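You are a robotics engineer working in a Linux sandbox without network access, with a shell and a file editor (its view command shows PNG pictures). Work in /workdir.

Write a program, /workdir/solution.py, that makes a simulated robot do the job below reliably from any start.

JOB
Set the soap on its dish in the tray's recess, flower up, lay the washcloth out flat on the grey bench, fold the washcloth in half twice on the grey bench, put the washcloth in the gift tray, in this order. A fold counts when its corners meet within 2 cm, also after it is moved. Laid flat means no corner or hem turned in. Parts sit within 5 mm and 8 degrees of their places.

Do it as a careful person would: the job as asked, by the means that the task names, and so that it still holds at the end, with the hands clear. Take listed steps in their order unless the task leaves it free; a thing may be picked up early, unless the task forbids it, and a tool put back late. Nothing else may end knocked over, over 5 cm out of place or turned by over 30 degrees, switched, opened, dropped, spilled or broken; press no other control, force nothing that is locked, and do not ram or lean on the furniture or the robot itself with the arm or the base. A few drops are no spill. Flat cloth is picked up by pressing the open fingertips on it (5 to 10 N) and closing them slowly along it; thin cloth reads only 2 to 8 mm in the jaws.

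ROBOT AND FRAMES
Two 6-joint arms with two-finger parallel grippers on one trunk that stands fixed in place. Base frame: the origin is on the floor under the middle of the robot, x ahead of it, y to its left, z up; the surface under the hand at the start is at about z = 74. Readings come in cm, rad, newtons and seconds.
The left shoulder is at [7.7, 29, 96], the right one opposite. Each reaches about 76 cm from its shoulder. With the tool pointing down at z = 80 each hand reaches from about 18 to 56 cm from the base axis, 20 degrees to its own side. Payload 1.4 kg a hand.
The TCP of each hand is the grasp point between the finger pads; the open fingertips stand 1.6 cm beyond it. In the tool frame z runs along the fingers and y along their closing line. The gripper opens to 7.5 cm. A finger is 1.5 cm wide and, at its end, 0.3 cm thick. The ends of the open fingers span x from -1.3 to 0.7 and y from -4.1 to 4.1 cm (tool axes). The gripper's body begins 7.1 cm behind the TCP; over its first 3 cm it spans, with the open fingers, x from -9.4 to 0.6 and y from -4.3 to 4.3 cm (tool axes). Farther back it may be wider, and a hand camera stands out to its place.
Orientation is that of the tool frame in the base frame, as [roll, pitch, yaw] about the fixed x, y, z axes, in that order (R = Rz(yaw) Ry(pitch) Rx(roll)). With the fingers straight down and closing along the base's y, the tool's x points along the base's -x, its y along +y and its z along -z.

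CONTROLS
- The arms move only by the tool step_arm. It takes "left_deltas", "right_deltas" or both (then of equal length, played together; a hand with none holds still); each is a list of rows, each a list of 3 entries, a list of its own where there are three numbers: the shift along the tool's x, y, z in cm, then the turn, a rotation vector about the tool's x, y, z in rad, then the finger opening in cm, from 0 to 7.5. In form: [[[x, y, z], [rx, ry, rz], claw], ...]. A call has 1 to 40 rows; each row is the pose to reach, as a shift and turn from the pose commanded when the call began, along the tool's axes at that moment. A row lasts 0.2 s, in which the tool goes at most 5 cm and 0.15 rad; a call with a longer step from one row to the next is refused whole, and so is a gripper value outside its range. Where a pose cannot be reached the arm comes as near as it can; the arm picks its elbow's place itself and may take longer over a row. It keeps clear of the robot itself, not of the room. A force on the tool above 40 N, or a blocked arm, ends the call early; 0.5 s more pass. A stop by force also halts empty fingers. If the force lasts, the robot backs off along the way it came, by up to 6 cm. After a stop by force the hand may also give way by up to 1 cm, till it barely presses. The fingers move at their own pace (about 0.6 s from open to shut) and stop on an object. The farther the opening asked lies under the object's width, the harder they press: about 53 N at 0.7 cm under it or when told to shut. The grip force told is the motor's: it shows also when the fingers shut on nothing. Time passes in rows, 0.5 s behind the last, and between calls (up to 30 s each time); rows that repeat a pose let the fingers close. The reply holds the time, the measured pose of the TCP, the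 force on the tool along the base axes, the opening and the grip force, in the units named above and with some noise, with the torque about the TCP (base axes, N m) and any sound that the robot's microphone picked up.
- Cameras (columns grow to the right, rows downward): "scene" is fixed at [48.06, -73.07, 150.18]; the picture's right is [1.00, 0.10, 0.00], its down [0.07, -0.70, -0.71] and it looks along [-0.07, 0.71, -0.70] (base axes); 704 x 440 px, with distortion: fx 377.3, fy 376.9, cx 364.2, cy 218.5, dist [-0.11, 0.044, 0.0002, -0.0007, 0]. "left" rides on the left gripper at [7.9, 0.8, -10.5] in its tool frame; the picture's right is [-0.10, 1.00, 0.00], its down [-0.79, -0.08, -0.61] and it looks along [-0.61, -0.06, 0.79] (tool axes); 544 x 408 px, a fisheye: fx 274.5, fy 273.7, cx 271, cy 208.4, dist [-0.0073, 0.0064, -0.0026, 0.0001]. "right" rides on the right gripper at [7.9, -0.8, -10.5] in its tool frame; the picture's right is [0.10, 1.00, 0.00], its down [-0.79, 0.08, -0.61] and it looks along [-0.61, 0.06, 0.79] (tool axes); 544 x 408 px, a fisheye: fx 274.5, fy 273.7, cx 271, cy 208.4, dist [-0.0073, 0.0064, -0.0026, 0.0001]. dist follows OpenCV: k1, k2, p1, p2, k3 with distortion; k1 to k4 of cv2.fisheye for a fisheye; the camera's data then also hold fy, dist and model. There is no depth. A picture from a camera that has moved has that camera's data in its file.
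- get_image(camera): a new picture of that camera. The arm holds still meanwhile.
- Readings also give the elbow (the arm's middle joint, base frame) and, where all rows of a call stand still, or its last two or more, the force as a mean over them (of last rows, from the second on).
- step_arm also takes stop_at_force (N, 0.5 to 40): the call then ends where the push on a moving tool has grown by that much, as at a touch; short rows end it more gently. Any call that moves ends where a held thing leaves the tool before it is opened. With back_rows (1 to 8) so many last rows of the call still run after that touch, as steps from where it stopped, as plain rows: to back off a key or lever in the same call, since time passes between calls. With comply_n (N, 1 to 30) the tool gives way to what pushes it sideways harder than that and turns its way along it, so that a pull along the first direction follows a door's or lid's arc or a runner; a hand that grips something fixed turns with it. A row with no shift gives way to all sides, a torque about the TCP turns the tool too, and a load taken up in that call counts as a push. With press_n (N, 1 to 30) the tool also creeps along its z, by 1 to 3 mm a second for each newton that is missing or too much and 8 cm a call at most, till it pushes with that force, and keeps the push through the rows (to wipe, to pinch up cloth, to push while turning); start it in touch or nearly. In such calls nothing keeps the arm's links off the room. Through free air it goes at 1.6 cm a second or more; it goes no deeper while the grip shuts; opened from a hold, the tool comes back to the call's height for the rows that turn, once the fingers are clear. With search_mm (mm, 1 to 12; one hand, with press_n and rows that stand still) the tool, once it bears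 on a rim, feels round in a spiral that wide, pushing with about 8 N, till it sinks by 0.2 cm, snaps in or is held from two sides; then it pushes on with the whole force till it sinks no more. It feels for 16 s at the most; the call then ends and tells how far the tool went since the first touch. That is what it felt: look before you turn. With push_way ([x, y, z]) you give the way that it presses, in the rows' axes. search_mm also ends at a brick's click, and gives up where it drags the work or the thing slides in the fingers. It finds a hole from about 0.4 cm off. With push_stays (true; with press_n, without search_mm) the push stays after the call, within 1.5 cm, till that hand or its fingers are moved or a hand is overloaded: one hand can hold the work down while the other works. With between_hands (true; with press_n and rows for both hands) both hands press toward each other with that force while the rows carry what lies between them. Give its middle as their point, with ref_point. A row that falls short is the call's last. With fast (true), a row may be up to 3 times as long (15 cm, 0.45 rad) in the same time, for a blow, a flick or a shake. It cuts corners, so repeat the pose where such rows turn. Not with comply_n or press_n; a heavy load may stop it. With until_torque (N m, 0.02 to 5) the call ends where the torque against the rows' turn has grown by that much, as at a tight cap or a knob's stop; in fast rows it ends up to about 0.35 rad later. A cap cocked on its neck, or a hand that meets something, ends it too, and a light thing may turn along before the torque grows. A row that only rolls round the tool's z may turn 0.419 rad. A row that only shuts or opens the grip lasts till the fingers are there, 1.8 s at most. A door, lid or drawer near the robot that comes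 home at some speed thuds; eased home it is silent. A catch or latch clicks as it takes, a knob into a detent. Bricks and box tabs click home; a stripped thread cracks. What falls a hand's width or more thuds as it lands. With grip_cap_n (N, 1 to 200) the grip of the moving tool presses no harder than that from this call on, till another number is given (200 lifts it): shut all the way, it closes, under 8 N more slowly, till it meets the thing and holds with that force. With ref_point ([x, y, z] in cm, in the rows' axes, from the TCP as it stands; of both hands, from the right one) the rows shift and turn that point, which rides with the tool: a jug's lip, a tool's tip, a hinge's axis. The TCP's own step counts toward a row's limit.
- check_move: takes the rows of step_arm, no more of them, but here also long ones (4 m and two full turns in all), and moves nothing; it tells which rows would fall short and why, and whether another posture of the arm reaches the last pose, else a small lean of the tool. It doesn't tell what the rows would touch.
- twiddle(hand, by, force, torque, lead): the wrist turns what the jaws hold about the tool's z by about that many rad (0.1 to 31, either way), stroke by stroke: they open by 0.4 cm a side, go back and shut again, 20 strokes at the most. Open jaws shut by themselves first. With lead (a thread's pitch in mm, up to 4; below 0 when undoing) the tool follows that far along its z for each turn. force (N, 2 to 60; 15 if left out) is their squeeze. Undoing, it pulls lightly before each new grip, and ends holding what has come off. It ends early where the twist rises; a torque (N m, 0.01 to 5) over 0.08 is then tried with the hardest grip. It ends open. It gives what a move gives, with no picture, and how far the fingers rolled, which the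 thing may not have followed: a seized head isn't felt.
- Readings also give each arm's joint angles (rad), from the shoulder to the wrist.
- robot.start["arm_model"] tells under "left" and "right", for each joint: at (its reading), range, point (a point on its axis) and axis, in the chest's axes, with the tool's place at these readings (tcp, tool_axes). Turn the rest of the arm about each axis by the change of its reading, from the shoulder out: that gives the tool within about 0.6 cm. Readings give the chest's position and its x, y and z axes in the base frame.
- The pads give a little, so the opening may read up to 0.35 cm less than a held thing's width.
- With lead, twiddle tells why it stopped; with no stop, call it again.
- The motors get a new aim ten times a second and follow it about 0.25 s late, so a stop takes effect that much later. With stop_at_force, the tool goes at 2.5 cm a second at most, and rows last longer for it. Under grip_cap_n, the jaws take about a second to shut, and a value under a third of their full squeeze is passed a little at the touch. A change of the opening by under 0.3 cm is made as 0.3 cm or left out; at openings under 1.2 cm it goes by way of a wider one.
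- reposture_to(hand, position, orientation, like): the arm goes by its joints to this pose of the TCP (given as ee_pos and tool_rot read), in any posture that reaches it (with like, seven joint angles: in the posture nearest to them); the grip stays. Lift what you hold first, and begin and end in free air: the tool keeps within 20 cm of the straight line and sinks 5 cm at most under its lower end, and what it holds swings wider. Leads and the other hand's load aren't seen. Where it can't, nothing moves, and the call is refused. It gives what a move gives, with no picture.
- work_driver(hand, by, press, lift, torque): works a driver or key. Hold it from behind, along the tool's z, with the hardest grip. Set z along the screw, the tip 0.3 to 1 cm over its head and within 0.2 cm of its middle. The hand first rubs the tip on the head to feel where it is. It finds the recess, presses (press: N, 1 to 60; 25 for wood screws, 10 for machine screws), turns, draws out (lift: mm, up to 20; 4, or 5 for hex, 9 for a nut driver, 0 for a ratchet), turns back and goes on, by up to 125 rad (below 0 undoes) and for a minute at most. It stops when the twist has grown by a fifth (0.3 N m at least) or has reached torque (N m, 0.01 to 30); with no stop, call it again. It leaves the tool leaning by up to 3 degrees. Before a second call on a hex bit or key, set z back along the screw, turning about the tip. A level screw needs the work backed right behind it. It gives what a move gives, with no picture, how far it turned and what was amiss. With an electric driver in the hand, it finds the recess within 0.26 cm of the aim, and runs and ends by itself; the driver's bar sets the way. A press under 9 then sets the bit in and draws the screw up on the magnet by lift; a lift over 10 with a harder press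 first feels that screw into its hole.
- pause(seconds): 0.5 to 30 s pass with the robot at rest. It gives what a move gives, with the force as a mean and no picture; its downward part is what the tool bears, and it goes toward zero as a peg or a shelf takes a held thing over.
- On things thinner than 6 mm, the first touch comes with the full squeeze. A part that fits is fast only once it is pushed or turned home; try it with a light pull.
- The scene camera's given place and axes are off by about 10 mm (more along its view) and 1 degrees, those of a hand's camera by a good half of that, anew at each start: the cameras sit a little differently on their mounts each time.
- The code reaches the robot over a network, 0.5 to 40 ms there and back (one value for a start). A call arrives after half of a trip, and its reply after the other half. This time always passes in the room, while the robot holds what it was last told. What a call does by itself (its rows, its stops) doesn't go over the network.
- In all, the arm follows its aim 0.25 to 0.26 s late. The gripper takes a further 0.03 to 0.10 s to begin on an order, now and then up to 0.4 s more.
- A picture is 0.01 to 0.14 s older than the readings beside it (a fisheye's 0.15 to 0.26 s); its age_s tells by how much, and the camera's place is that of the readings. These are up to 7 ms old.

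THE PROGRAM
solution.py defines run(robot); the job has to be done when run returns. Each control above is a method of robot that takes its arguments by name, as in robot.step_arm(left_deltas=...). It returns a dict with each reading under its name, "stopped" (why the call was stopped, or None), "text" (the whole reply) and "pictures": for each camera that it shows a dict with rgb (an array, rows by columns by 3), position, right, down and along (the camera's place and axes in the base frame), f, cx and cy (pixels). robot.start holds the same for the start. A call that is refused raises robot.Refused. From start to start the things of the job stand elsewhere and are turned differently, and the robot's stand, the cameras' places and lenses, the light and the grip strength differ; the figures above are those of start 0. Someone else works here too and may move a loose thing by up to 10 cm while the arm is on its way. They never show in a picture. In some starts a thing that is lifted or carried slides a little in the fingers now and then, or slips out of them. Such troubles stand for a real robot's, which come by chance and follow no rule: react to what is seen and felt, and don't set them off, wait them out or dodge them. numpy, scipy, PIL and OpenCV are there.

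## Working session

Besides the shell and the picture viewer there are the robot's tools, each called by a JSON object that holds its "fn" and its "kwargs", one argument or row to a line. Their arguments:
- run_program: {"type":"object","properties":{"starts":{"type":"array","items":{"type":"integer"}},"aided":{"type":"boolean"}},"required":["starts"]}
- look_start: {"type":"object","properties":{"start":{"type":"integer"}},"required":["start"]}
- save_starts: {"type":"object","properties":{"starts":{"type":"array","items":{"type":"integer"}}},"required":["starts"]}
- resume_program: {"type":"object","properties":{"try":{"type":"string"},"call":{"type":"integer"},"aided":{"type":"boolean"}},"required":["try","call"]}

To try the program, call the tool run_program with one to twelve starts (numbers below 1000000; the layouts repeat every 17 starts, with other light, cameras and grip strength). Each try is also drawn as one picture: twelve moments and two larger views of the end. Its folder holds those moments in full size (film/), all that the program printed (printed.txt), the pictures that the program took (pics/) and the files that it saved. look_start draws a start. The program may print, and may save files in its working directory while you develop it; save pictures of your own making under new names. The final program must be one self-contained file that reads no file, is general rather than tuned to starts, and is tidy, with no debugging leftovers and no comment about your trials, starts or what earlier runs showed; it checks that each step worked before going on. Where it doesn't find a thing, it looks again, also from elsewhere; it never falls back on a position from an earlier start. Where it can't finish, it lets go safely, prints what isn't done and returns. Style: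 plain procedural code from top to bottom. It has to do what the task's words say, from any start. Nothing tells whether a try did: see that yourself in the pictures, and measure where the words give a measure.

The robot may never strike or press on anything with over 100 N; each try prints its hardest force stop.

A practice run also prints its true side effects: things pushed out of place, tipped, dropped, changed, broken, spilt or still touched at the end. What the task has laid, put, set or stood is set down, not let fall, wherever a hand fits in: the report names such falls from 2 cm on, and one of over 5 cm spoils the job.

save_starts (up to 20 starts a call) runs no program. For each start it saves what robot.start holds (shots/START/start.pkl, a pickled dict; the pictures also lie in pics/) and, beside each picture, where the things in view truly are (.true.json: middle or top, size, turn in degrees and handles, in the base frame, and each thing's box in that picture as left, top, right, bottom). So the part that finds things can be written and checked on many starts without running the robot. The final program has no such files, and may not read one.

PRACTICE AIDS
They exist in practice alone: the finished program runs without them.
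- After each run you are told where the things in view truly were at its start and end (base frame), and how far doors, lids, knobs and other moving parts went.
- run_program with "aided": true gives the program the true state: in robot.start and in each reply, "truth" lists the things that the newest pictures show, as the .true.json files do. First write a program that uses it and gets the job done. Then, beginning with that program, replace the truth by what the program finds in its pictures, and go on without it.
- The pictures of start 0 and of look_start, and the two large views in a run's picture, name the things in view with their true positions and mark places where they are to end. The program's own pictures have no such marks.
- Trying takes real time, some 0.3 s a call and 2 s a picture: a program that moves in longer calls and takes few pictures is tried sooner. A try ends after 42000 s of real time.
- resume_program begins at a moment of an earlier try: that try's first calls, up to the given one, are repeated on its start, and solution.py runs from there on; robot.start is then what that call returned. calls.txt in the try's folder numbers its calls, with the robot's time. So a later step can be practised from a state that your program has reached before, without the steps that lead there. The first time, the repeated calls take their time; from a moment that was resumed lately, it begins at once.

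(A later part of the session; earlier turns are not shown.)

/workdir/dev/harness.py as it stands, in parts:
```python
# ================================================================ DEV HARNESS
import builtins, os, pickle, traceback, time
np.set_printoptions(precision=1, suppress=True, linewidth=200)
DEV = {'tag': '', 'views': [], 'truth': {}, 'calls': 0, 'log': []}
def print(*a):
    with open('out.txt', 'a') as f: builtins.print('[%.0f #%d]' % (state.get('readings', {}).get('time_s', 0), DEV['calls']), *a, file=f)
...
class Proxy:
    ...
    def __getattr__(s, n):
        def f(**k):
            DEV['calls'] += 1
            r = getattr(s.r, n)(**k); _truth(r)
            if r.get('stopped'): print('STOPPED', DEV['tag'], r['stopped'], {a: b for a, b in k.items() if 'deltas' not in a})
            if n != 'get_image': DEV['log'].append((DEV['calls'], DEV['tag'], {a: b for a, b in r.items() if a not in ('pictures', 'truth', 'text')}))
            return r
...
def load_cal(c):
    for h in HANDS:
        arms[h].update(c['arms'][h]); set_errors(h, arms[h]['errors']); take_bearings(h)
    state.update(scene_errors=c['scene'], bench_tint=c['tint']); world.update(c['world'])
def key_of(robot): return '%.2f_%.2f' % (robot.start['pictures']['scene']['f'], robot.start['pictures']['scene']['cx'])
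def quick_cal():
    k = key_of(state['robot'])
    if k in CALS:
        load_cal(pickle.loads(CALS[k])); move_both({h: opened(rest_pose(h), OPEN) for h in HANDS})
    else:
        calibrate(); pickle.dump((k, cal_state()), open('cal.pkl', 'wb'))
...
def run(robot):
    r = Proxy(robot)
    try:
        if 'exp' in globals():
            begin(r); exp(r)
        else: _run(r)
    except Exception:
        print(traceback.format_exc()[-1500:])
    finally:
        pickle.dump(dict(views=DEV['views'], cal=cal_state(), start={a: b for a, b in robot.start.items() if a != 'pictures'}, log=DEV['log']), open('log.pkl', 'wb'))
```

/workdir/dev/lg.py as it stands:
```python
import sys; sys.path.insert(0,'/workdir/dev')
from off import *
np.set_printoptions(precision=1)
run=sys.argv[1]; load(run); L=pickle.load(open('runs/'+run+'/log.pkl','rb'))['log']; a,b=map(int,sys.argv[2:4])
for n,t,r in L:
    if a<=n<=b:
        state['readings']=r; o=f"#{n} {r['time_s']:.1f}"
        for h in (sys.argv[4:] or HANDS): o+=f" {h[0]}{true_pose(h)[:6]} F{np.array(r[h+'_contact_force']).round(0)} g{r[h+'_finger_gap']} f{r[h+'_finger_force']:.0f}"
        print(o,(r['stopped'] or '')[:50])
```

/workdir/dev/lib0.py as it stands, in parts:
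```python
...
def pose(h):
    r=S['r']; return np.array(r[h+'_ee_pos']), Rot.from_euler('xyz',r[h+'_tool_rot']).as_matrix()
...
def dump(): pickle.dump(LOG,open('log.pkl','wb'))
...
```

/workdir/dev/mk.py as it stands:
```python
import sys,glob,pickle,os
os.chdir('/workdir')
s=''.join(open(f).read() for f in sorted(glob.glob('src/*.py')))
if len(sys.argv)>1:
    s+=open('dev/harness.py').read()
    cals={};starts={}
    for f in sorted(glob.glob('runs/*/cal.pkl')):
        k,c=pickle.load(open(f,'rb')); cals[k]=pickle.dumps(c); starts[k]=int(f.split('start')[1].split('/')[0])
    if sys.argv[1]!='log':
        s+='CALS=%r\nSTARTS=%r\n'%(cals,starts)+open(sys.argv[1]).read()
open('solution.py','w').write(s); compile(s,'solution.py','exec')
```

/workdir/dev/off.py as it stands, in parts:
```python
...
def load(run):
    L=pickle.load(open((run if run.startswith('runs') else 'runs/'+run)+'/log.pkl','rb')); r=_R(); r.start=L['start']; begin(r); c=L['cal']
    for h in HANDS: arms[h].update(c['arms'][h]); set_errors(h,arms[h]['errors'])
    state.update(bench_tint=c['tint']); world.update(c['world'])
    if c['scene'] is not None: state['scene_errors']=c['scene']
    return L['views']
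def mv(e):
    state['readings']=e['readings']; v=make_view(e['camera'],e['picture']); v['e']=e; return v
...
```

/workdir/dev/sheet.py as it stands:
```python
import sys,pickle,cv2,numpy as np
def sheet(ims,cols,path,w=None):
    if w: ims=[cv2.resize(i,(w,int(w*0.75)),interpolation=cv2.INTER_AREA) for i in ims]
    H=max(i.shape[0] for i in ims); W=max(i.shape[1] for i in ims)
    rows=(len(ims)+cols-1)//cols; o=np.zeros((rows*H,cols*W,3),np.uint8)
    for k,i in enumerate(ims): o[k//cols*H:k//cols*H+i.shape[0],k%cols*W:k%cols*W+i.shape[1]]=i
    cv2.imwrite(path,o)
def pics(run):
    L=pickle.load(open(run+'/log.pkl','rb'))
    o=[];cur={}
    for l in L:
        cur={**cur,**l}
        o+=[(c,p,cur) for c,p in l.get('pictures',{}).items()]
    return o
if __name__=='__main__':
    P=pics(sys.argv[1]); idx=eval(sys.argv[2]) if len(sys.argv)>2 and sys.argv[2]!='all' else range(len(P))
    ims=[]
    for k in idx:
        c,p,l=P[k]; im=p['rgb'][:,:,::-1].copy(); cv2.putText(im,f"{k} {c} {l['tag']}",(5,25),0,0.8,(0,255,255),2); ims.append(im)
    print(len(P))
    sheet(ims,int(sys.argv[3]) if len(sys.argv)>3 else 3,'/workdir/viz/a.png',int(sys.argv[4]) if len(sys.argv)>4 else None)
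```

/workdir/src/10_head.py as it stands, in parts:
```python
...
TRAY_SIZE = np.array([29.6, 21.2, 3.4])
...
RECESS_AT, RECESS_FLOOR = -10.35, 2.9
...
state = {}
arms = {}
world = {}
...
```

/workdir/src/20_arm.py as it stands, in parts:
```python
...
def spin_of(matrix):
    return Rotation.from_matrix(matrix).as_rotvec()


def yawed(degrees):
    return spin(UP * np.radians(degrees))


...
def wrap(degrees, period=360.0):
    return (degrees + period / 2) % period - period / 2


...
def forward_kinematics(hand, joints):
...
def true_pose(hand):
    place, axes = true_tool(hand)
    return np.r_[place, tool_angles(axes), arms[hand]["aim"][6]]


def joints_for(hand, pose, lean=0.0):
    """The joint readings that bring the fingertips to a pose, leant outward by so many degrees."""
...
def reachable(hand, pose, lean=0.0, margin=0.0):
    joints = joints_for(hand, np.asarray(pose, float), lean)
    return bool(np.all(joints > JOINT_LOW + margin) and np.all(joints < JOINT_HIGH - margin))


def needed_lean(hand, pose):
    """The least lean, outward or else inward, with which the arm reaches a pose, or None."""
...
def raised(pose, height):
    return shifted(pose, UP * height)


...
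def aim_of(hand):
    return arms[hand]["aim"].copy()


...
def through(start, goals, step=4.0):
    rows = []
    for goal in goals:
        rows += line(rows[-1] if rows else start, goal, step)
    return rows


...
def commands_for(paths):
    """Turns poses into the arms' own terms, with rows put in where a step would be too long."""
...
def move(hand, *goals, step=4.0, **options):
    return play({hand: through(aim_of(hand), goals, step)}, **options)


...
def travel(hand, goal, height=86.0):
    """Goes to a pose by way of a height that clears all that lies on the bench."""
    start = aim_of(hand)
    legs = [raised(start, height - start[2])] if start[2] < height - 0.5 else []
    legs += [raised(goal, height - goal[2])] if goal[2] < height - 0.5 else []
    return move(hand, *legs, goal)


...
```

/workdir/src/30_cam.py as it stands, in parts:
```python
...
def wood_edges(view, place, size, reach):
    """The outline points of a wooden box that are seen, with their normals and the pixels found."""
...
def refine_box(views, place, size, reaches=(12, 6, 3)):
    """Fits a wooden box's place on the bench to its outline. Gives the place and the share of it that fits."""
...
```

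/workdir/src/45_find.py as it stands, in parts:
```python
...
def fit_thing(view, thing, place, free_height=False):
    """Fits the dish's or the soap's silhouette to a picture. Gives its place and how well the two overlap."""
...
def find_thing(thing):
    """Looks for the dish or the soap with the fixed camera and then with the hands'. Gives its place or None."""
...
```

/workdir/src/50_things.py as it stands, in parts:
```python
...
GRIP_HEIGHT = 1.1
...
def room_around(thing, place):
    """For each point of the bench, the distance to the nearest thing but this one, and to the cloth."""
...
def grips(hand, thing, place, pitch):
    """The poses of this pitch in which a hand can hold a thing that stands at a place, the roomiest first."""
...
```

```bash
cd /workdir; for s in 1 2 7; do echo "=== $s"; cut -c1-220 runs/010_start$s/out.txt | head -40; done; nproc; free -g | head -2
```

```text
=== 1
[8 #8] . plan_move dish (('left', 0), [37.6, -2.4, 74.0, -90.0])
[18 #16] . pick_up left True 5.55
[29 #23] . set_down left True 7.47
[32 #26] . plan_move dish (('right', 0), [40.8, -40.5, 76.9, 15.5])
[52 #39] . pick_up right True 5.55
[81 #50] . set_down right True 7.47
[84 #53] . plan_move dish (('right', 0), [40.8, -40.5, 76.9, 15.5])
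[102 #65] . pick_up right True 5.55
[127 #75] . set_down right True 7.5
[131 #78] . plan_move dish (('right', 0), [40.8, -40.5, 76.9, 15.5])
[149 #91] . pick_up right True 5.58
[175 #100] . set_down right True 7.5
[179 #103] . plan_move dish (('right', 0), [40.8, -40.5, 76.9, 15.5])
[199 #118] . pick_up right True 5.58
[224 #126] . set_down right True 7.47
[227 #129] . plan_move dish (('right', 0), [40.8, -40.5, 76.9, 15.5])
[246 #142] . pick_up right True 5.58
[270 #150] . set_down right True 7.47
[274 #153] . plan_move dish (('right', 0), [40.8, -40.5, 76.9, 15.5])
[292 #166] . pick_up right True 5.55
[318 #176] . set_down right True 7.47
[322 #179] . plan_move dish (('right', 0), [40.8, -40.5, 76.9, 15.5])
[339 #191] . pick_up right True 5.55
[365 #200] . set_down right True 7.47
[368 #203] . plan_move dish (('right', 0), [40.8, -40.5, 76.9, 15.5])
[386 #216] . pick_up right True 5.55
[412 #225] . set_down right True 7.47
[415 #228] . plan_move dish (('right', 0), [40.8, -40.5, 76.9, 15.5])
[434 #241] . pick_up right True 5.55
[460 #250] . set_down right True 7.5
[472 #259] the dish is 1.94, 3.60 cm from its place
[472 #259] . plan_move dish (('right', 0), [40.8, -40.5, 76.9, 15.5])
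[492 #273] . pick_up right True 5.58
[518 #283] . set_down right True 7.44
[522 #286] . plan_move dish (('right', 0), [40.8, -40.5, 76.9, 15.5])
[541 #299] . pick_up right True 5.55
[566 #307] . set_down right True 7.5
[566 #307] Traceback (most recent call last):
  File "solution.py", line 1719, in run
    begin(r); exp(r)
=== 2
[72 #62] . plan_move dish (('left', 0), [24.4, -10.8, 74.0, -90.0])
[88 #70] . pick_up left True 5.55
[96 #76] Traceback (most recent call last):
  File "solution.py", line 1719, in run
    begin(r); exp(r)
              ~~~^^^
  File "solution.py", line 1730, in exp
    put_in_tray(thing); t = truth('wooden gift tray'); d = truth(n); y = wrap(t['yaw'], 180)
    ~~~~~~~~~~~^^^^^^^
  File "solution.py", line 1144, in put_in_tray
    if pick_up(hand, thing, place, pitch) and not set_down(hand, thing, stop, pitch, snug=hand == "right"):
                                                  ~~~~~~~~^^^^^^^^^^^^^^^^^^^^^^^^^^^^^^^^^^^^^^^^^^^^^^^^
  File "solution.py", line 1704, in g
    r = f(*a, **k)
  File "solution.py", line 1093, in set_down
    settle(hand, holding_it_at(1.0), within=0.08 if snug else 0.3)
    ~~~~~~^^^^^^^^^^^^^^^^^^^^^^^^^^^^^^^^^^^^^^^^^^^^^^^^^^^^^^^^
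  File "solution.py", line 363, in settle
    move(hand, aim_of(hand) + np.r_[0.8 * miss, 0, 0, 0, 0])
    ~~~~^^^^^^^^^^^^^^^^^^^^^^^^^^^^^^^^^^^^^^^^^^^^^^^^^^^^
  File "solution.py", line 336, in move
    return play({hand: through(aim_of(hand), goals, step)}, **options)
  File "solution.py", line 313, in play
    commands = commands_for(paths)
  File "solution.py", line 295, in commands_for
    raise GiveUp(f"the {hand} hand does not reach {np.round(pose[:4])}")
<run_path>.GiveUp: the left hand does not reach [  11.  -43.   76. -180.]

=== 7
[2 #4] . plan_move dish (('left', 0), [25.6, -3.6, 74.0, -90.0])
[15 #12] . pick_up left True 5.54
[27 #20] . set_down left True 7.46
[30 #23] . plan_move dish (('right', 0), [31.7, -21.1, 76.9, -6.3])
[41 #31] . pick_up right True 5.54
[71 #41] . set_down right True 7.46
[82 #50] the dish is -0.12, 0.40 cm from its place
[82 #50] . plan_move dish (('right', 0), [31.7, -21.1, 76.9, -6.3])
[92 #59] . pick_up right True 5.57
[117 #67] . set_down right True 7.46
[129 #76] the dish is 0.56, 0.13 cm from its place
[129 #76] . plan_move dish (('right', 0), [31.7, -21.1, 76.9, -6.3])
[139 #85] . pick_up right True 5.65
[164 #93] . set_down right True 7.5
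[176 #102] the dish is -0.18, -0.00 cm from its place
[176 #102] RESULT dish [-0.13, 0.02] 76.8 0 0
[179 #105] . plan_move soap (('left', 0), [23.2, -10.8, 74.0, 0.0])
[190 #114] . pick_up left True 4.77
[203 #124] . set_down left True 7.48
[204 #127] . plan_move soap (('right', 0), [33.2, -21.2, 78.8, -6.9])
[209 #133] Traceback (most recent call last):
  File "solution.py", line 1719, in run
    begin(r); exp(r)
              ~~~^^^
  File "solution.py", line 1730, in exp
    put_in_tray(thing); t = truth('wooden gift tray'); d = truth(n); y = wrap(t['yaw'], 180)
    ~~~~~~~~~~~^^^^^^^
  File "solution.py", line 1144, in put_in_tray
    if pick_up(hand, thing, place, pitch) and not set_down(hand, thing, stop, pitch, snug=hand == "right"):
       ~~~~~~~^^^^^^^^^^^^^^^^^^^^^^^^^^^
  File "solution.py", line 1704, in g
    r = f(*a, **k)
  File "solution.py", line 1036, in pick_up
    settle(hand, raised(pose, 2.2), within=0.2)
    ~~~~~~^^^^^^^^^^^^^^^^^^^^^^^^^^^^^^^^^^^^^
  File "solution.py", line 363, in settle
    move(hand, aim_of(hand) + np.r_[0.8 * miss, 0, 0, 0, 0])
    ~~~~^^^^^^^^^^^^^^^^^^^^^^^^^^^^^^^^^^^^^^^^^^^^^^^^^^^^
  File "solution.py", line 336, in move
    return play({hand: through(aim_of(hand), goals, step)}, **options)
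2
               total        used        free      shared  buff/cache   available
Mem:               3           0           3           0           0           3
```

```bash
cd /workdir; python3 dev/lg.py 010_start2 68 77 left; python3 dev/lg.py 010_start7 126 134 right; cat > /tmp/j.py <<'E'
import sys,pickle
for run,a,b,h in (('010_start2',70,77,'left'),('010_start7',127,134,'right')):
    L=pickle.load(open('/workdir/runs/'+run+'/log.pkl','rb'))['log']
    for n,t,r in L:
        if a<=n<=b: print(n,t,r[h+'_ee_pos'],r[h+'_joint angles'])
E
python3 /tmp/j.py; python3 - <<'E'
import pickle
d=pickle.load(open('/workdir/shots/0/start.pkl','rb'))
print(d['arm_model']['left'])
E
```

```text
#68 86.1 l[ 25.1  26.   75.2 -98.8   0.    0.1] F[ 1. -2.  1.] g5.55 f35 
#69 87.2 l[ 25.1  26.   75.2 -98.8   0.    0.1] F[ 2. -2. -0.] g5.55 f35 
#70 88.1 l[ 25.1  26.   76.7 -98.9   0.   -0.1] F[-1.  0. -4.] g5.55 f35 
#71 89.7 l[  25.    19.2   77.3 -114.    -0.     0.1] F[-2.  3.  1.] g5.55 f34 
#72 90.6 l[  26.6   18.5   76.7 -117.8   -0.     0.3] F[-1. -1.  1.] g5.55 f36 
#73 91.6 l[  26.6   18.5   76.7 -117.8   -0.     0.3] F[-1. -0.  2.] g5.55 f35 
#75 92.6 l[  26.6   18.5   76.2 -117.8   -0.     0.3] F[ 0. -0.  1.] g5.55 f35 
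#76 95.6 l[  46.9    6.3   76.6 -114.8   -9.4   35.5] F[-2.  1.  6.] g5.57 f36 
#128 205.5 r[ 25.1 -28.   98.1   0.5   0.2  -0.1] F[ 1. -0. -1.] g7.5 f0 
#129 206.5 r[ 25.1 -28.   98.1   0.5   0.2  -0.1] F[ 1.  0. -0.] g7.5 f0 
#131 207.9 r[ 24.5 -28.7  96.3  -1.4  -0.1  -0.1] F[5. 1. 1.] g7.5 f0 
#132 208.7 r[ 24.7 -28.7  96.2  -1.3   0.   -0.1] F[ 0. -0.  2.] g7.5 f0 
#133 209.4 r[ 24.7 -28.7  96.2  -1.3   0.   -0.1] F[-0.  1.  2.] g7.5 f0 
70 pick_up [24.92, 25.42, 78.08] [0.457, 0.154, 0.0, 2.578, 0.457, 1.571, -1.293]
71 set_down [24.89, 18.78, 78.72] [0.728, 0.202, 0.0, 2.471, 0.506, 1.569, -1.285]
72 set_down [26.43, 18.04, 78.14] [0.712, 0.264, 0.0, 2.423, 0.494, 1.569, -1.368]
73 set_down>check_in_hand [26.42, 18.05, 78.14] [0.712, 0.264, 0.0, 2.423, 0.494, 1.569, -1.368]
75 set_down [26.36, 18.05, 77.65] [0.712, 0.279, 0.0, 2.429, 0.469, 1.569, -1.368]
76 set_down [46.67, 5.69, 77.56] [0.733, 0.717, 0.0, 1.957, -0.073, 1.874, -1.429]
128 pick_up [25.88, -28.02, 99.64] [0.098, -0.091, 0.0, 1.85, 1.4, 1.588, 0.077]
129 pick_up [25.88, -28.02, 99.64] [0.098, -0.091, 0.0, 1.85, 1.4, 1.588, 0.077]
131 pick_up [25.32, -28.78, 97.88] [0.059, -0.112, 0.0, 1.939, 1.335, 1.588, 0.075]
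132 pick_up [25.49, -28.73, 97.73] [0.063, -0.108, 0.0, 1.943, 1.328, 1.588, 0.075]
133 pick_up [25.48, -28.73, 97.73] [0.063, -0.108, 0.0, 1.943, 1.328, 1.588, 0.075]
{'at': [0.50632, 0.21468, 0.0, 1.57202, 1.34949, 1.57289, 0.50091], 'range': [[-2.58309, 3.01942], [-1.53589, 2.05949], [0.0, 0.0], [0.03491, 3.05433], [-1.53589, 1.53589], [0.03491, 3.10669], [-2.05949, 2.05949]], 'point': [[6.0, 30.0, -4.09], [7.75, 29.03, 0.0], [7.75, 29.03, 0.0], [12.67, 26.3, 25.79], [34.72, 14.07, 26.41], [38.21, 12.14, 19.03], [34.78, 14.05, 15.48]], 'axis': [[0.0, 0.0, -1.0], [0.4849, 0.8746, 0.0], [0.0, 0.0, 0.0], [0.4849, 0.8746, 0.0], [0.4849, 0.8746, 0.0], [0.8745, -0.4849, 0.0055], [-0.0058, 0.0008, 1.0]], 'slides': [False, False, False, False, False, False, False], 'tcp': [30.45, 14.07, 2.35], 'tool_axes': [[-1.0, 0.0053, -0.0058], [0.0053, 1.0, -0.0007], [0.0058, -0.0008, -1.0]]}
```

```bash
cd /workdir; cat > dev/d2.py <<'E'
def deltas_to(hand, poses):
    c = commands_for({hand: poses})[hand]; place, frame = arms[hand]['sent']
    return [[((c[0][i]-place)@frame).round(2).tolist(), spin_of(frame.T@c[1][i]).round(4).tolist(), 7.5] for i in range(len(c[2]))]
def exp(robot):
    quick_cal()
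    for hand, goal in (('right',[23.2,-10.8,79,48,0,0,7.5]),('right',[23.2,-10.8,79,73,0,0,7.5]),('right',[23.2,-10.8,79,23,0,0,7.5]),('left',[24.4,-10.8,77,-180,0,0,7.5]),('left',[24.4,-10.8,77,0,0,0,7.5])):
        goal=np.array(goal,float)
        rows=through(aim_of(hand),[raised(goal,86-goal[2]),goal])
        d=deltas_to(hand,rows)[:40]
        r=robot.check_move(**{hand+'_deltas':d}); print(hand,goal,len(d),{k:v for k,v in r.items() if k!='pictures' and k!='truth'})
    goal=np.array([23.2,-10.8,79,48,0,0,7.5]); travel('right',goal); print(state['readings']['text'], true_pose('right'))
E
python3 dev/mk.py dev/d2.py; cat runs/010_start7/calls.txt | sed -n 126,133p | cut -c1-400
```

```text
126 204.2 s get_image
127 204.5 s get_image
128 205.5 s step_arm
129 206.5 s pause
130 206.5 s get_image
131 207.9 s step_arm
132 208.7 s step_arm
133 209.4 s step_arm
```

{"fn": "run_program", "kwargs": {
  "starts": [7],
  "aided": true
}}

```text
start 7: the program ran to its end; ended at 5 s after 7 calls; force stops 0; side effects: none; picture: runs/011_start7/film.png
truly, at the start (base frame, cm): wooden gift tray middle [42.2, -22.2, 75.7], turned 174.0 degrees; soap dish middle [26.8, 30.0, 75.2], turned 0.0 degrees; round soap middle [47.6, 16.7, 75.2], turned -77.0 degrees; washcloth middle [37.6, 5.2, 76.5], its own corners [[40.6, 11.1, 74.3], [31.8, 6.0, 74.3], [34.0, -10.2, 74.3], [43.5, 11.4, 74.3]], 31% lying open; grey bench top [58.5, 6.5, 74.0], turned -90.0 degrees; gift tray top [46.4, -22.6, 74.6], turned 174.0 degrees; dish board middle [40.7, 37.0, 74.4], turned -77.0 degrees
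truly, at the end (base frame, cm): wooden gift tray middle [42.2, -22.2, 75.7], turned 174.0 degrees; soap dish middle [26.8, 30.0, 75.2], turned 0.0 degrees; round soap middle [47.6, 16.7, 75.2], turned -77.0 degrees; washcloth middle [37.6, 5.2, 76.5], its own corners [[40.6, 11.1, 74.3], [31.8, 6.0, 74.3], [34.0, -10.2, 74.3], [43.5, 11.4, 74.3]], 31% lying open; grey bench top [58.5, 6.5, 74.0], turned -90.0 degrees; gift tray top [46.4, -22.6, 74.6], turned 174.0 degrees; dish board middle [40.7, 37.0, 74.4], turned -77.0 degrees
```

```bash
cd /workdir; cut -c1-900 runs/011_start7/out.txt
```

```text
[2 #2] right [ 23.2 -10.8  79.   48.    0.    0.    7.5] 10 {'stopped': None, 'text': 'every row is in reach', 'every row is in reach': ''}
[2 #3] right [ 23.2 -10.8  79.   73.    0.    0.    7.5] 13 {'stopped': None, 'text': 'every row is in reach', 'every row is in reach': ''}
[2 #4] right [ 23.2 -10.8  79.   23.    0.    0.    7.5] 8 {'stopped': None, 'text': 'every row is in reach', 'every row is in reach': ''}
[2 #5] left [  24.4  -10.8   77.  -180.     0.     0.     7.5] 30 {'stopped': None, 'text': "left hand would fall short: row 30 (row 30: the arm would meet the robot's body; short by 2.4 cm and 0.0 rad; no clear posture reaches the last pose from here; it does with the tool turned by [0.0, 0.262, 0.0] rad about the base axes)", 'left hand would fall short': "row 30 (row 30: the arm would meet the robot's body; short by 2.4 cm and 0.0 rad; no clear posture reaches the last pose from here; it does with the tool turned by [0.0, 0.262, 0.0] rad about the base axes)"}
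[2 #6] left [ 24.4 -10.8  77.    0.    0.    0.    7.5] 16 {'stopped': None, 'text': 'every row is in reach', 'every row is in reach': ''}
[5 #7] time_s: 4.7
left_ee_pos: [25.92, 27.46, 99.34]
left_tool_rot: [3.122, 0.012, 3.124]
left_contact_force: [3.0, -1.4, 1.3]
left_moment: [-0.03, -0.01, 0.0]
left_finger_gap: 7.5
left_finger_force: 0.0
left_joint angles: [0.122, -0.113, 0.0, 1.878, 1.368, 1.592, 0.105]
left_elbow: [5.01, 30.11, 122.22]
right_ee_pos: [24.01, -10.17, 80.64]
right_tool_rot: [-3.14, -0.016, -2.298]
right_contact_force: [0.4, 0.1, 2.2]
right_moment: [-0.02, 0.01, -0.03]
right_finger_gap: 7.5
right_finger_force: 0.1
right_joint angles: [0.836, 0.386, 0.0, 2.105, 0.667, 1.573, -0.009]
right_elbow: [13.99, -21.09, 120.5]
right joints allow a turn about the tool's z of: [2.094, -0.873]
chest position: [-0.0, -0.0, 96.01]
chest axes: [[1.0, 0.0, 0.0], [0.0, 1.0, 0.0], [0.0, 0.0, 1.0]] [ 23.1 -10.7  79.1  47.7  -0.    0.1   7.5]
```

```bash
cd /workdir; python3 - <<'E'
s=open('dev/harness.py').read()
s=s.replace("""            if n != 'get_image': DEV['log']""","""            odd = [l for l in r.get('text', '').splitlines() if not re.match(r'(time_s|left_|right_|chest|left joints|right joints|picture|truth|scene:|left:|right:)', l)]
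            if odd and n != 'get_image' and not r.get('stopped'): DEV['odd'].append((DEV['calls'], DEV['tag'], odd))
            if any('short' in l or 'reach' in l for l in odd): print('ODD', DEV['tag'], ' / '.join(odd)[:300])
            if n != 'get_image': DEV['log']""")
s=s.replace("import builtins, os,","import re, builtins, os,").replace("'log': []}","'log': [], 'odd': []}").replace("log=DEV['log'])","log=DEV['log'], odd=DEV['odd'])")
open('dev/harness.py','w').write(s)
E
cat > dev/d2.py <<'E'
import sys
_begin=begin
def begin(r):
    print([k for k in r.start])
    r.start=dict(START0, **r.start); _begin(r)
def exp(robot):
    load_cal(pickle.loads(CAL0))
    place=find_thing('soap'); room_around('soap',place); print(place, grips('right','soap',place,0))
    move('right', raised(grips('right','soap',place,0)[0],4)); print(state['readings']['text'])
E
python3 - <<'E'
import pickle
L=pickle.load(open('/workdir/runs/010_start7/log.pkl','rb'))
open('/workdir/dev/d2.py','a').write("START0=%r\nCAL0=%r\n"%({k:L['start'][k] for k in ('arm_model','chest position')},pickle.dumps(L['cal'])))
E
python3 dev/mk.py dev/d2.py; sed -n 120,127p runs/010_start7/calls.txt
```

```text
120 197.7 s step_arm
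121 198.4 s step_arm
122 200.4 s step_arm
123 202.3 s step_arm
124 203.4 s step_arm
125 204.2 s step_arm
126 204.2 s get_image
127 204.5 s get_image
```

{"fn": "resume_program", "kwargs": {
  "try": "010_start7",
  "call": 125,
  "aided": true
}}

```text
start 7: the program ran to its end; ended at 206 s after 4 calls; force stops 0; side effects: none; picture: runs/012_start7/film.png
truly, at the start (base frame, cm): wooden gift tray middle [42.2, -22.2, 75.7], turned 174.0 degrees; soap dish middle [26.8, 30.0, 75.2], turned 0.0 degrees; round soap middle [47.6, 16.7, 75.2], turned -77.0 degrees; washcloth middle [37.6, 5.2, 76.5], its own corners [[40.6, 11.1, 74.3], [31.8, 6.0, 74.3], [34.0, -10.2, 74.3], [43.5, 11.4, 74.3]], 31% lying open; grey bench top [58.5, 6.5, 74.0], turned -90.0 degrees; gift tray top [46.4, -22.6, 74.6], turned 174.0 degrees; dish board middle [40.7, 37.0, 74.4], turned -77.0 degrees
truly, at the end (base frame, cm): wooden gift tray middle [43.9, -22.5, 75.7], turned 173.0 degrees; soap dish middle [33.5, -21.2, 78.0], turned -7.0 degrees; round soap middle [23.4, -11.0, 75.2], turned -77.0 degrees; washcloth middle [37.6, 5.2, 76.5], its own corners [[40.6, 11.1, 74.3], [31.8, 6.0, 74.3], [34.0, -10.2, 74.3], [43.5, 11.4, 74.3]], 31% lying open; grey bench top [58.5, 6.5, 74.0], turned -90.0 degrees; gift tray top [48.1, -23.0, 74.6], turned 173.0 degrees
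```

```bash
cd /workdir; cut -c1-700 runs/012_start7/out.txt
```

```text
[0 #0] ['stopped', 'text', 'time_s', 'left_ee_pos', 'left_tool_rot', 'left_contact_force', 'left_moment', 'left_finger_gap', 'left_finger_force', 'left_joint angles', 'left_elbow', 'left hand out of reach, approached as far as the arm can', 'right_ee_pos', 'right_tool_rot', 'right_contact_force', 'right_moment', 'right_finger_gap', 'right_finger_force', 'right_joint angles', 'right_elbow', "left joints allow a turn about the tool's z of", 'chest position', 'chest axes', 'truth', 'pictures', 'arm_model']
[204 #1] ODD find_thing left hand out of reach, approached as far as the arm can: row 1 (row 1: the arm would meet the other arm; short by 2.9 cm and 0.0 rad)
[205 #3] [ 23.  -10.6  74.    0. ] [array([ 23. , -10.6,  75.1,  48.7,   0. ,   0. ,   7.5]), array([ 23. , -10.6,  75.1,  73.7,   0. ,   0. ,   7.5]), array([ 23. , -10.6,  75.1,  23.7,   0. ,   0. ,   7.5]), array([ 23. , -10.6,  75.1,  98.7,   0. ,   0. ,   7.5]), array([ 23. , -10.6,  75.1,  -1.3,   0. ,   0. ,   7.5]), array([ 23. , -10.6,  75.1, 123.7,   0. ,   0. ,   7.5]), array([ 23. , -10.6,  75.1, -26.3,   0. ,   0. ,   7.5])]
[205 #4] ODD  right hand out of reach, approached as far as the arm can: row 1 (row 1: the arm would meet the other arm; short by 3.2 cm and 0.105 rad)
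[206 #4] time_s: 206.3
left_ee_pos: [23.9, -12.05, 82.29]
left_tool_rot: [-3.136, 0.025, 2.822]
left_contact_force: [0.5, -0.3, -1.4]
left_moment: [-0.05, -0.02, 0.02]
left_finger_gap: 7.48
left_finger_force: 0.1
left_joint angles: [1.105, 0.951, 0.0, 1.058, 1.114, 1.585, 0.785]
left_elbow: [16.51, 9.01, 111.32]
right_ee_pos: [25.88, -28.0, 99.63]
right_tool_rot: [-3.122, -0.016, -3.121]
right_contact_force: [1.2, 0.3, 0.4]
right_moment: [0.02, -0.02, 0.02]
right_finger_gap: 7.5
right_finger_force: 0.0
right_joint angles: [0.098, -0.091, 0.0, 1.85, 1.4, 1.588, 0.077]
right_elbow: [5.6, -29.99, 122.29]
right hand out of reach, approached as far as the arm can: row 1 (row 1: the arm would meet the other arm; short by 3.2 cm and 0.105 rad)
right joints allow a turn about the tool's z of: [2.094, 0.0]
chest position: [-0.0, -0.0, 96.01]
chest axes: [[1.0, 0.0, 0.0], [0.0, 1.0, 0.0], [0.0, 0.0, 1.0]]
```

```bash
cd /workdir; cat > dev/cals.py <<'E'
import sys; sys.path.insert(0,'/workdir/dev')
from off import *
for f in sorted(glob.glob('runs/*/cal.pkl')):
    k,c=pickle.load(open(f,'rb')); run=os.path.dirname(f)
    try: L=pickle.load(open(run+'/log.pkl','rb'))
    except Exception as e: print(run,'nolog'); continue
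    T={}
    for e in L['views'][:22]:
        for n,x in e['truth'].items(): T.setdefault(n,x)
    o=run[5:]
    for key,n in (('tray','wooden gift tray'),('board','dish board')):
        p=c['world'][key]
        if p is not None and n in T: o+=f" {key} {(p[:2]-T[n]['centre'][:2]).round(1)} {wrap(p[3]-T[n]['yaw'],180):.1f}"
    print(o, 'nviews',len(L['views']), 'scene',c['scene'][:3].round(1))
E
python3 dev/cals.py; cat dev/t_cal3.py
```

```text
006_start10 tray [-0.2 -0.2] -0.5 board [-0.1  0.3] -0.3 nviews 30 scene [ 1.  -0.6  1.7]
006_start16 tray [-0.1 -0.1] 0.3 board [-0.2  0.2] 0.1 nviews 30 scene [ 0.6  0.1 -0.1]
006_start3 tray [-0.  -0.4] -0.1 board [0.  0.1] -0.3 nviews 30 scene [0.  0.4 0.8]
006_start7 tray [-0.2 -0. ] -0.3 board [0.1 0.5] -0.3 nviews 30 scene [-0.3 -1.8  0.3]
006_start9 tray [ 0.1 -0.4] 0.3 board [0.1 0. ] 0.2 nviews 30 scene [-0.7  0.6  1.6]
007_start0 tray [ 0.4 -0.2] -0.1 board [0.4 0.5] -0.3 nviews 28 scene [ 0.5 -0.9  0.1]
007_start26 tray [-0.4 -0.1] 0.3 board [-0.3  0.3] 0.3 nviews 24 scene [ 1.6 -0.5  2.5]
007_start37 tray [-0.  -0.3] -0.0 board [-0.   0.4] -0.4 nviews 24 scene [ 0.5 -0.7  0.1]
007_start43 tray [ 0.  -0.3] 0.3 board [-0.   0.1] 0.4 nviews 28 scene [-0.1  1.1 -0.2]
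007_start54 tray [-0.1 -0.3] -0.2 board [0.1 0.4] -0.3 nviews 24 scene [ 0.2 -0.6  1.1]
007_start60 tray [-0.2 -0.2] 0.0 board [-0.   0.3] 0.2 nviews 28 scene [ 0.1 -0.1  0.5]
010_start11 tray [-0.2 -0.3] 0.2 board [-0.  0.] 0.3 nviews 48 scene [0.5 0.  2.4]
010_start12 tray [ 0.1 -0.5] -0.2 board [0.7 0.2] -0.2 nviews 58 scene [-1.4  0.4  0.1]
010_start14 tray [-0.1  0.1] -0.7 board [0.4 0.4] -0.1 nviews 65 scene [-0.1 -2.4  1.9]
010_start15 tray [-0.3 -0.2] 0.4 board [-0.3  0.2] -0.1 nviews 56 scene [ 0.8 -0.3  0.9]
010_start2 tray [-0.1 -0.1] -0.5 board [0.1 0.4] -0.5 nviews 25 scene [-0.5 -1.1 -0.5]
010_start4 tray [-0.2 -0.3] -1.1 board [0.6 0.2] -0.7 nviews 60 scene [ 0.2 -0.3  0.9]
010_start5 tray [-0.1 -0. ] -0.0 board [-0.1  0.5] -0.1 nviews 44 scene [ 0.6 -0.8  1.1]
010_start6 tray [ 0.1 -0.1] -0.7 board [0.3 0.3] -0.2 nviews 40 scene [-0.  -0.9 -0.5]
010_start8 tray [-0.2 -0.2] -0.1 board [-0.   0.2] 0.1 nviews 45 scene [ 0.7 -0.5 -0.9]
import sys; sys.path.insert(0,'/workdir/dev')
from off import *
for run in sys.argv[1:]:
    L=pickle.load(open('runs/'+run+'/log.pkl','rb')); E=load(run); r=state['robot']; begin(r)
    E=[e for e in E if 'calibrate' in e['who']]; n=[i for i,e in enumerate(E) if 'survey' in e['who'] and i>5]; E=E[:n[0]] if n else E
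    sc=mv(E[1]); tray,a=find_box([sc],TRAY_SIZE); board,b=find_box([sc],BOARD_SIZE,tray)
    boxes=[(refine_box([sc],p,z)[0],z) for p,z in((tray,TRAY_SIZE),(board,BOARD_SIZE))]; views=[sc]
    for h in HANDS:
        V=[mv(e) for e in E if e['camera']==h]; set_errors(h,rough_wrist_offsets(h,V,boxes)); views+=V; print(h,np.degrees(arms[h]['errors'][:6]))
    pl,fit=adjust(views,boxes); print(run,fit,[np.degrees(arms[h]['errors'][:6]) for h in HANDS])
    ims=[]
    for v,f in zip(views,fit):
        im=v['e']['picture']['rgb'][:,:,::-1].copy(); im[v['wood']]//=2
        for p,(_,z) in zip(pl,boxes):
            for q in outline_in(v,p,z)[1]: cv2.circle(im,tuple(q.astype(int).tolist()),1,(0,0,255),-1)
            for q in wood_edges(v,p,z,3)[2]: cv2.circle(im,tuple(q.astype(int).tolist()),1,(0,255,0),-1)
        cv2.putText(im,'%.2f'%f,(5,30),0,1,(0,255,255),2); ims.append(im)
    sheet([ims[i] for i in np.argsort(fit)[:6]],3,'viz/a.png',420)
```

```bash
cd /workdir; python3 - <<'E'
import pickle,glob
for f in sorted(glob.glob('runs/*/cal.pkl')): print(f[5:-8],pickle.load(open(f,'rb'))[0],end=' | ')
print()
for s in range(17):
    d=pickle.load(open(f'shots/{s}/start.pkl','rb')); p=d['pictures']['scene']; print(s,'%.2f_%.2f'%(p['f'],p['cx']),end=' | ')
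E
ls runs | tr '\n' ' '; head -3 runs/010_start1/calls.txt; du -sh runs; df -h /workdir | tail -1
```

```text
006_start10 400.90_364.20 | 006_start16 411.90_364.20 | 006_start3 520.80_364.20 | 006_start7 461.80_364.20 | 006_start9 420.30_364.20 | 007_start0 377.30_364.20 | 007_start26 415.40_364.20 | 007_start37 518.20_364.20 | 007_start43 407.90_364.20 | 007_start54 366.10_364.20 | 007_start60 544.70_364.20 | 010_start11 433.40_364.20 | 010_start12 409.40_364.20 | 010_start14 379.00_364.20 | 010_start15 380.30_364.20 | 010_start2 485.20_364.20 | 010_start4 403.80_364.20 | 010_start5 444.30_364.20 | 010_start6 414.30_364.20 | 010_start8 406.40_364.20 | 
0 377.30_364.20 | 1 544.70_364.20 | 2 485.20_364.20 | 3 520.80_364.20 | 4 403.80_364.20 | 5 444.30_364.20 | 6 414.30_364.20 | 7 461.80_364.20 | 8 406.40_364.20 | 9 420.30_364.20 | 10 400.90_364.20 | 11 433.40_364.20 | 12 409.40_364.20 | 13 544.70_364.20 | 14 379.00_364.20 | 15 380.30_364.20 | 16 411.90_364.20 | 002_start1 003_start0 004_start13 004_start5 004_start9 005_start0 005_start12 005_start13 005_start15 005_start2 005_start3 005_start8 005_start9 006_start0 006_start10 006_start16 006_start3 006_start7 006_start9 007_start0 007_start20 007_start26 007_start3 007_start37 007_start43 007_start54 007_start60 007_start9 008_start0 008_start10 008_start20 008_start26 008_start3 008_start37 008_start43 008_start54 008_start60 008_start9 009_start0 009_start20 009_start26 009_start3 009_start37 009_start43 009_start54 009_start60 009_start9 010_start0 010_start1 010_start11 010_start12 010_start14 010_start15 010_start2 010_start4 010_start5 010_start6 010_start7 010_start8 011_start7 012_start7 1 1.7 s step_arm
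2 1.7 s get_image
3 1.9 s get_image
2.4G	runs
/dev/vda        252G  3.8G   78G   5% /
```

```bash
cd /workdir; python3 - <<'E'
s=open('dev/harness.py').read()
s=s.replace("""def key_of(robot): return '%.2f_%.2f' % (robot.start['pictures']['scene']['f'], robot.start['pictures']['scene']['cx'])""","""def key_of(robot): return '%.2f_%.1f_%.1f' % (robot.start['pictures']['scene']['f'], *robot.start['pictures']['scene']['position'][:2])""")
open('dev/harness.py','w').write(s)
import pickle,glob,os
for f in sorted(glob.glob('runs/*/cal.pkl')):
    k,c=pickle.load(open(f,'rb')); L=pickle.load(open(os.path.dirname(f)+'/log.pkl','rb'))
    e=[e for e in L['views'] if e['camera']=='scene'][0]; p=e['picture']
    pickle.dump(('%.2f_%.1f_%.1f'%(p['f'],*p['position'][:2]),c),open(f,'wb'))
E
cat > dev/b8.py <<'E'
import sys; sys.path.insert(0,'/workdir/dev')
from off import *
ims=[]
for run in sorted(glob.glob('runs/010*')):
    if run.endswith('start1'): continue
    V=load(run)
    for k,e in enumerate(V):
        if 'check_in_hand' in e['who'] and e['camera']=='right':
            world.update(e['world']); v=mv(e); T=e['truth']; pose=true_pose('right')
            thing='dish' if e['readings']['right_finger_gap']>5.2 else 'soap'; t=T['wooden gift tray']; d=T['soap dish' if thing=='dish' else 'round soap']
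            y=wrap(t['yaw'],180); R=yawed(y)[:2,:2]; tr=(np.array(d['centre'][:2])-t['centre'][:2])@R-[RECESS_AT,0]
            f,ov=fit_thing(v,thing,np.r_[pose[:2],pose[2]-GRIP_HEIGHT,pose[3]+90])
            tray,share=refine_box([v],world['tray'],TRAY_SIZE,(12,6,3))
            est=lambda tray:(f[:2]-tray[:2])@yawed(tray[3])[:2,:2]-[RECESS_AT,0]
            print(run[9:],k,thing,'ov %.2f sh %.2f'%(ov,share),'true',tr,'err old',est(world['tray'])-tr,'new',est(tray)-tr,'yaw true %.1f err %.1f hand %.1f'%(wrap(d['yaw']-y,180),wrap(f[3]-tray[3]-d['yaw']+y,180),wrap(pose[3]+90-tray[3]-d['yaw']+y,180)) if thing=='dish' else '', 'dz %.2f'%(pose[2]-GRIP_HEIGHT-d['foot_top_z'][0]), 'tilt',d['tilt'])
            if len(ims)<4 and k%2: 
                im=e['picture']['rgb'][:,:,::-1].copy()
                for q in wood_edges(v,tray,TRAY_SIZE,3)[2]: cv2.circle(im,tuple(q.astype(int).tolist()),1,(0,255,0),-1)
                ims.append(im)
sheet(ims,2,'viz/a.png',544)
E
python3 dev/b8.py
```

```text
start0 8 dish ov 0.89 sh 0.34 true [-0.04  0.13] err old [-0.03 -0.14] new [-0.05 -0.03] yaw true 0.0 err -0.1 hand -0.3 dz 0.03 tilt 1
start0 20 soap ov 0.88 sh 0.61 true [0.09 0.65] err old [-0.18 -0.13] new [-0.03 -0.09]  dz -0.03 tilt 0
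start11 28 dish ov 0.94 sh 0.43 true [-0.04 -0.13] err old [0.07 0.32] new [-0.05  0.14] yaw true 0.0 err -1.2 hand 0.3 dz 0.16 tilt 0
start11 40 soap ov 0.90 sh 0.71 true [0.15 0.02] err old [-0.08 -0.31] new [-0.   -0.07]  dz -0.00 tilt 1
start12 28 dish ov 0.88 sh 0.39 true [-0.01  0.2 ] err old [-0.04 -0.01] new [0.07 0.17] yaw true 0.0 err 0.1 hand -0.2 dz -0.10 tilt 0
start12 50 soap ov 0.92 sh 0.71 true [ 0.04 -0.3 ] err old [-0.04  0.13] new [-0.1   0.01]  dz 0.14 tilt 1
start14 37 dish ov 0.87 sh 0.48 true [ 0.21 -0.29] err old [-0.21  0.17] new [-0.14 -0.04] yaw true -1.0 err -0.9 hand 1.2 dz 0.10 tilt 0
start14 43 dish ov 0.87 sh 0.43 true [ 0.53 -0.41] err old [-0.52  0.27] new [-0.07 -0.11] yaw true 0.0 err -0.7 hand -0.1 dz 0.10 tilt 4
start14 49 dish ov 0.87 sh 0.46 true [-0.04  0.05] err old [-0.07 -0.08] new [-0.02 -0.11] yaw true 0.0 err -0.6 hand -0.1 dz 0.17 tilt 7
start14 57 soap ov 0.87 sh 0.66 true [ 0.3 -0.4] err old [-0.22 -0.21] new [-0.15 -0.13]  dz 0.10 tilt 0
start15 28 dish ov 0.85 sh 0.43 true [-0.2  -0.22] err old [0.24 0.02] new [-0.01  0.08] yaw true 0.0 err -2.5 hand -0.2 dz 0.02 tilt 1
start15 34 dish ov 0.85 sh 0.42 true [-0.26  0.08] err old [0.21 0.01] new [0.01 0.24] yaw true 0.0 err -0.3 hand 0.0 dz 0.07 tilt 6
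start15 42 soap ov 0.96 sh 0.58 true [ 0.27 -0.02] err old [0.4 0.3] new [0.73 0.29]  dz -0.23 tilt 0
start15 48 soap ov 0.84 sh 0.34 true [0.35 0.09] err old [-0.02  0.13] new [-0.14  0.04]  dz 0.22 tilt 0
start4 28 dish ov 0.90 sh 0.35 true [-0.03  0.25] err old [-0.04 -0.38] new [-0.   -0.01] yaw true 0.0 err -0.0 hand -0.3 dz 0.01 tilt 0
start4 34 dish ov 0.90 sh 0.37 true [0.42 0.55] err old [-0.39 -0.23] new [-0.07  0.14] yaw true -1.0 err 1.1 hand 1.0 dz 0.09 tilt 4
start4 46 soap ov 0.90 sh 0.65 true [0.15 0.39] err old [-0.38 -0.08] new [0.02 0.  ]  dz -0.02 tilt 0
start4 52 soap ov 0.85 sh 0.76 true [0.24 0.41] err old [-0.25 -0.1 ] new [0.05 0.05]  dz 0.21 tilt 6
start5 24 dish ov 0.90 sh 0.38 true [-0.05  0.  ] err old [-0.01 -0.25] new [ 0.05 -0.15] yaw true 0.0 err -1.4 hand -0.6 dz -0.07 tilt 0
start5 36 soap ov 0.88 sh 0.70 true [ 0.35 -0.2 ] err old [-0.23 -0.16] new [-0.11 -0.16]  dz 0.13 tilt 0
start6 24 dish ov 0.84 sh 0.53 true [0.2  0.32] err old [-0.1   0.28] new [-0.12  0.12] yaw true 0.0 err 0.2 hand 0.8 dz 0.20 tilt 2
start6 32 soap ov 0.89 sh 0.68 true [-0.04  0.05] err old [-0.24 -0.13] new [-0.09 -0.02]  dz 0.14 tilt 0
start7 8 dish ov 0.90 sh 0.40 true [-0.04  0.32] err old [-0.01 -0.38] new [ 0.   -0.07] yaw true 0.0 err -1.3 hand -0.4 dz 0.07 tilt 1
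start7 14 dish ov 0.91 sh 0.42 true [0.48 0.34] err old [-0.48 -0.24] new [0.04 0.01] yaw true -2.0 err 0.4 hand 1.8 dz 0.19 tilt 4
start7 20 dish ov 0.91 sh 0.41 true [ 0.5  -0.03] err old [-0.59  0.06] new [-0.13  0.06] yaw true 0.0 err 0.6 hand 0.1 dz 0.04 tilt 7
start8 26 dish ov 0.89 sh 0.47 true [ 0.17 -0.63] err old [-0.05  0.2 ] new [0.01 0.37] yaw true 1.0 err -0.2 hand -0.3 dz 0.25 tilt 1
start8 37 soap ov 0.92 sh 0.76 true [-0.23 -0.04] err old [-0.25  0.05] new [0.05 0.09]  dz -0.15 tilt 1
```

View /workdir/viz/a.png

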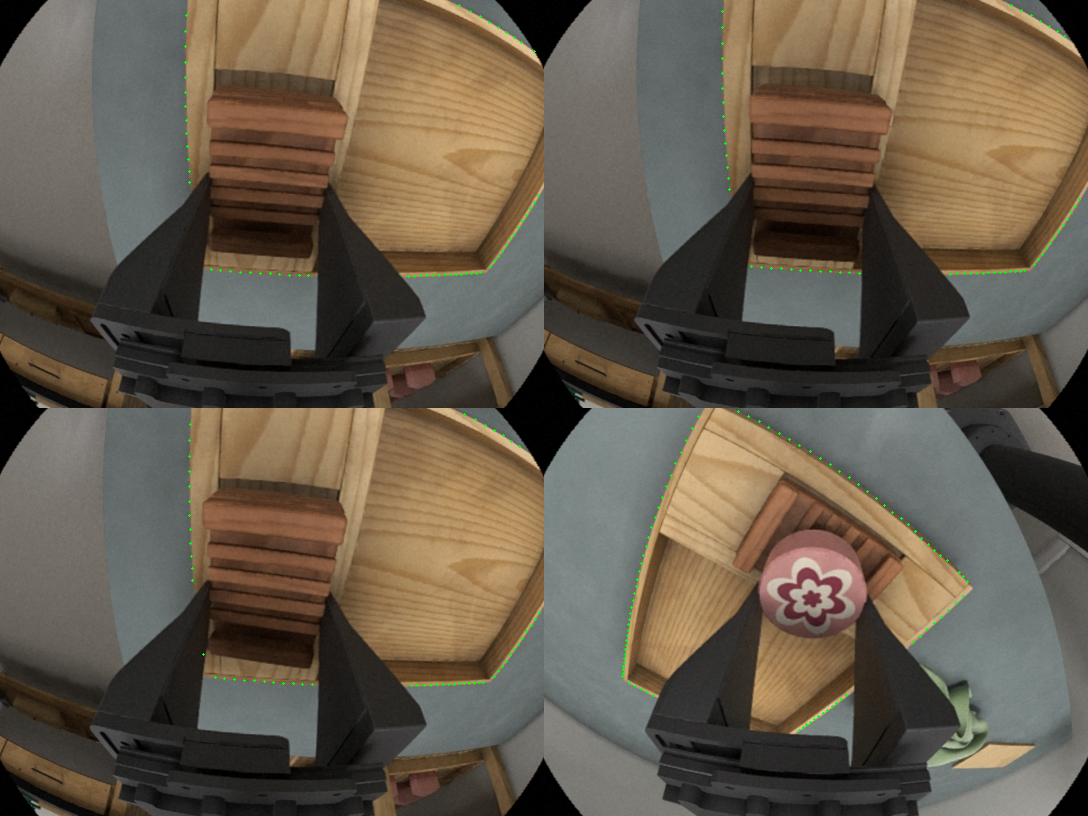

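```bash
cd /workdir; cat > dev/d2.py <<'E'
def test(hand, goal):
    j=joints_for(hand,np.array(goal,float),0.0)
    if not reachable(hand,goal): return 'x'
    p,a=forward_kinematics(hand,j); place,frame=arms[hand]['sent']
    rows=through(aim_of(hand),[np.r_[36,goal[1],86,goal[3:]],np.r_[goal[:2],86,goal[3:]],np.array(goal,float)],step=9)
    d=[]
    for r in rows:
        p,a=forward_kinematics(hand,joints_for(hand,r,needed_lean(hand,r) or 0.0)); d.append([((p-place)@frame).round(2).tolist(), spin_of(frame.T@a).round(4).tolist(), 7.5])
    t=state['robot'].r.check_move(**{hand+'_deltas':d[:40]})['text']
    return '.' if 'every row' in t else 'B' if 'body' in t else 'A' if 'other arm' in t else 'S' if 'itself' in t or 'own' in t else '?'
def exp(robot):
    quick_cal()
    for rest in ((25,-28,98,0),(20,-40,92,-35)):
        move('right',np.r_[rest,0,0,7.5]); print('right rest',rest,true_pose('right'))
        for yaw in (-170,-135,-90,-45,0):
            print('left yaw',yaw,' | '.join('y%d '%y+''.join(test('left',[x,y,75.5,yaw,0,0,7.5]) for x in (20,23,26,29,32)) for y in (20,8,-4,-12,-20)))
E
python3 dev/mk.py dev/d2.py; python3 - <<'E'
import cv2,numpy as np
ims=[cv2.resize(cv2.imread(f'/workdir/shots/{s}/pics/000_scene.png'),(470,294)) for s in (1,3,4,7,10,13)]
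cv2.imwrite('/workdir/viz/a.png',np.vstack([np.hstack(ims[:3]),np.hstack(ims[3:])]))
E
```

```text
(no output)
```

{"fn": "run_program", "kwargs": {
  "starts": [7],
  "aided": true
}}

```text
start 7: the program ran to its end; ended at 12 s after 177 calls; force stops 0; side effects: none; picture: runs/013_start7/film.png
truly, at the start (base frame, cm): wooden gift tray middle [42.2, -22.2, 75.7], turned 174.0 degrees; soap dish middle [26.8, 30.0, 75.2], turned 0.0 degrees; round soap middle [47.6, 16.7, 75.2], turned -77.0 degrees; washcloth middle [37.6, 5.2, 76.5], its own corners [[40.6, 11.1, 74.3], [31.8, 6.0, 74.3], [34.0, -10.2, 74.3], [43.5, 11.4, 74.3]], 31% lying open; grey bench top [58.5, 6.5, 74.0], turned -90.0 degrees; gift tray top [46.4, -22.6, 74.6], turned 174.0 degrees; dish board middle [40.7, 37.0, 74.4], turned -77.0 degrees
truly, at the end (base frame, cm): wooden gift tray middle [42.2, -22.2, 75.7], turned 174.0 degrees; soap dish middle [26.8, 30.0, 75.2], turned 0.0 degrees; round soap middle [47.6, 16.7, 75.2], turned -77.0 degrees; washcloth middle [37.6, 5.2, 76.5], its own corners [[40.6, 11.1, 74.3], [31.8, 6.0, 74.3], [34.0, -10.2, 74.3], [43.5, 11.4, 74.3]], 31% lying open; grey bench top [58.5, 6.5, 74.0], turned -90.0 degrees; gift tray top [46.4, -22.6, 74.6], turned 174.0 degrees; dish board middle [40.7, 37.0, 74.4], turned -77.0 degrees
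```

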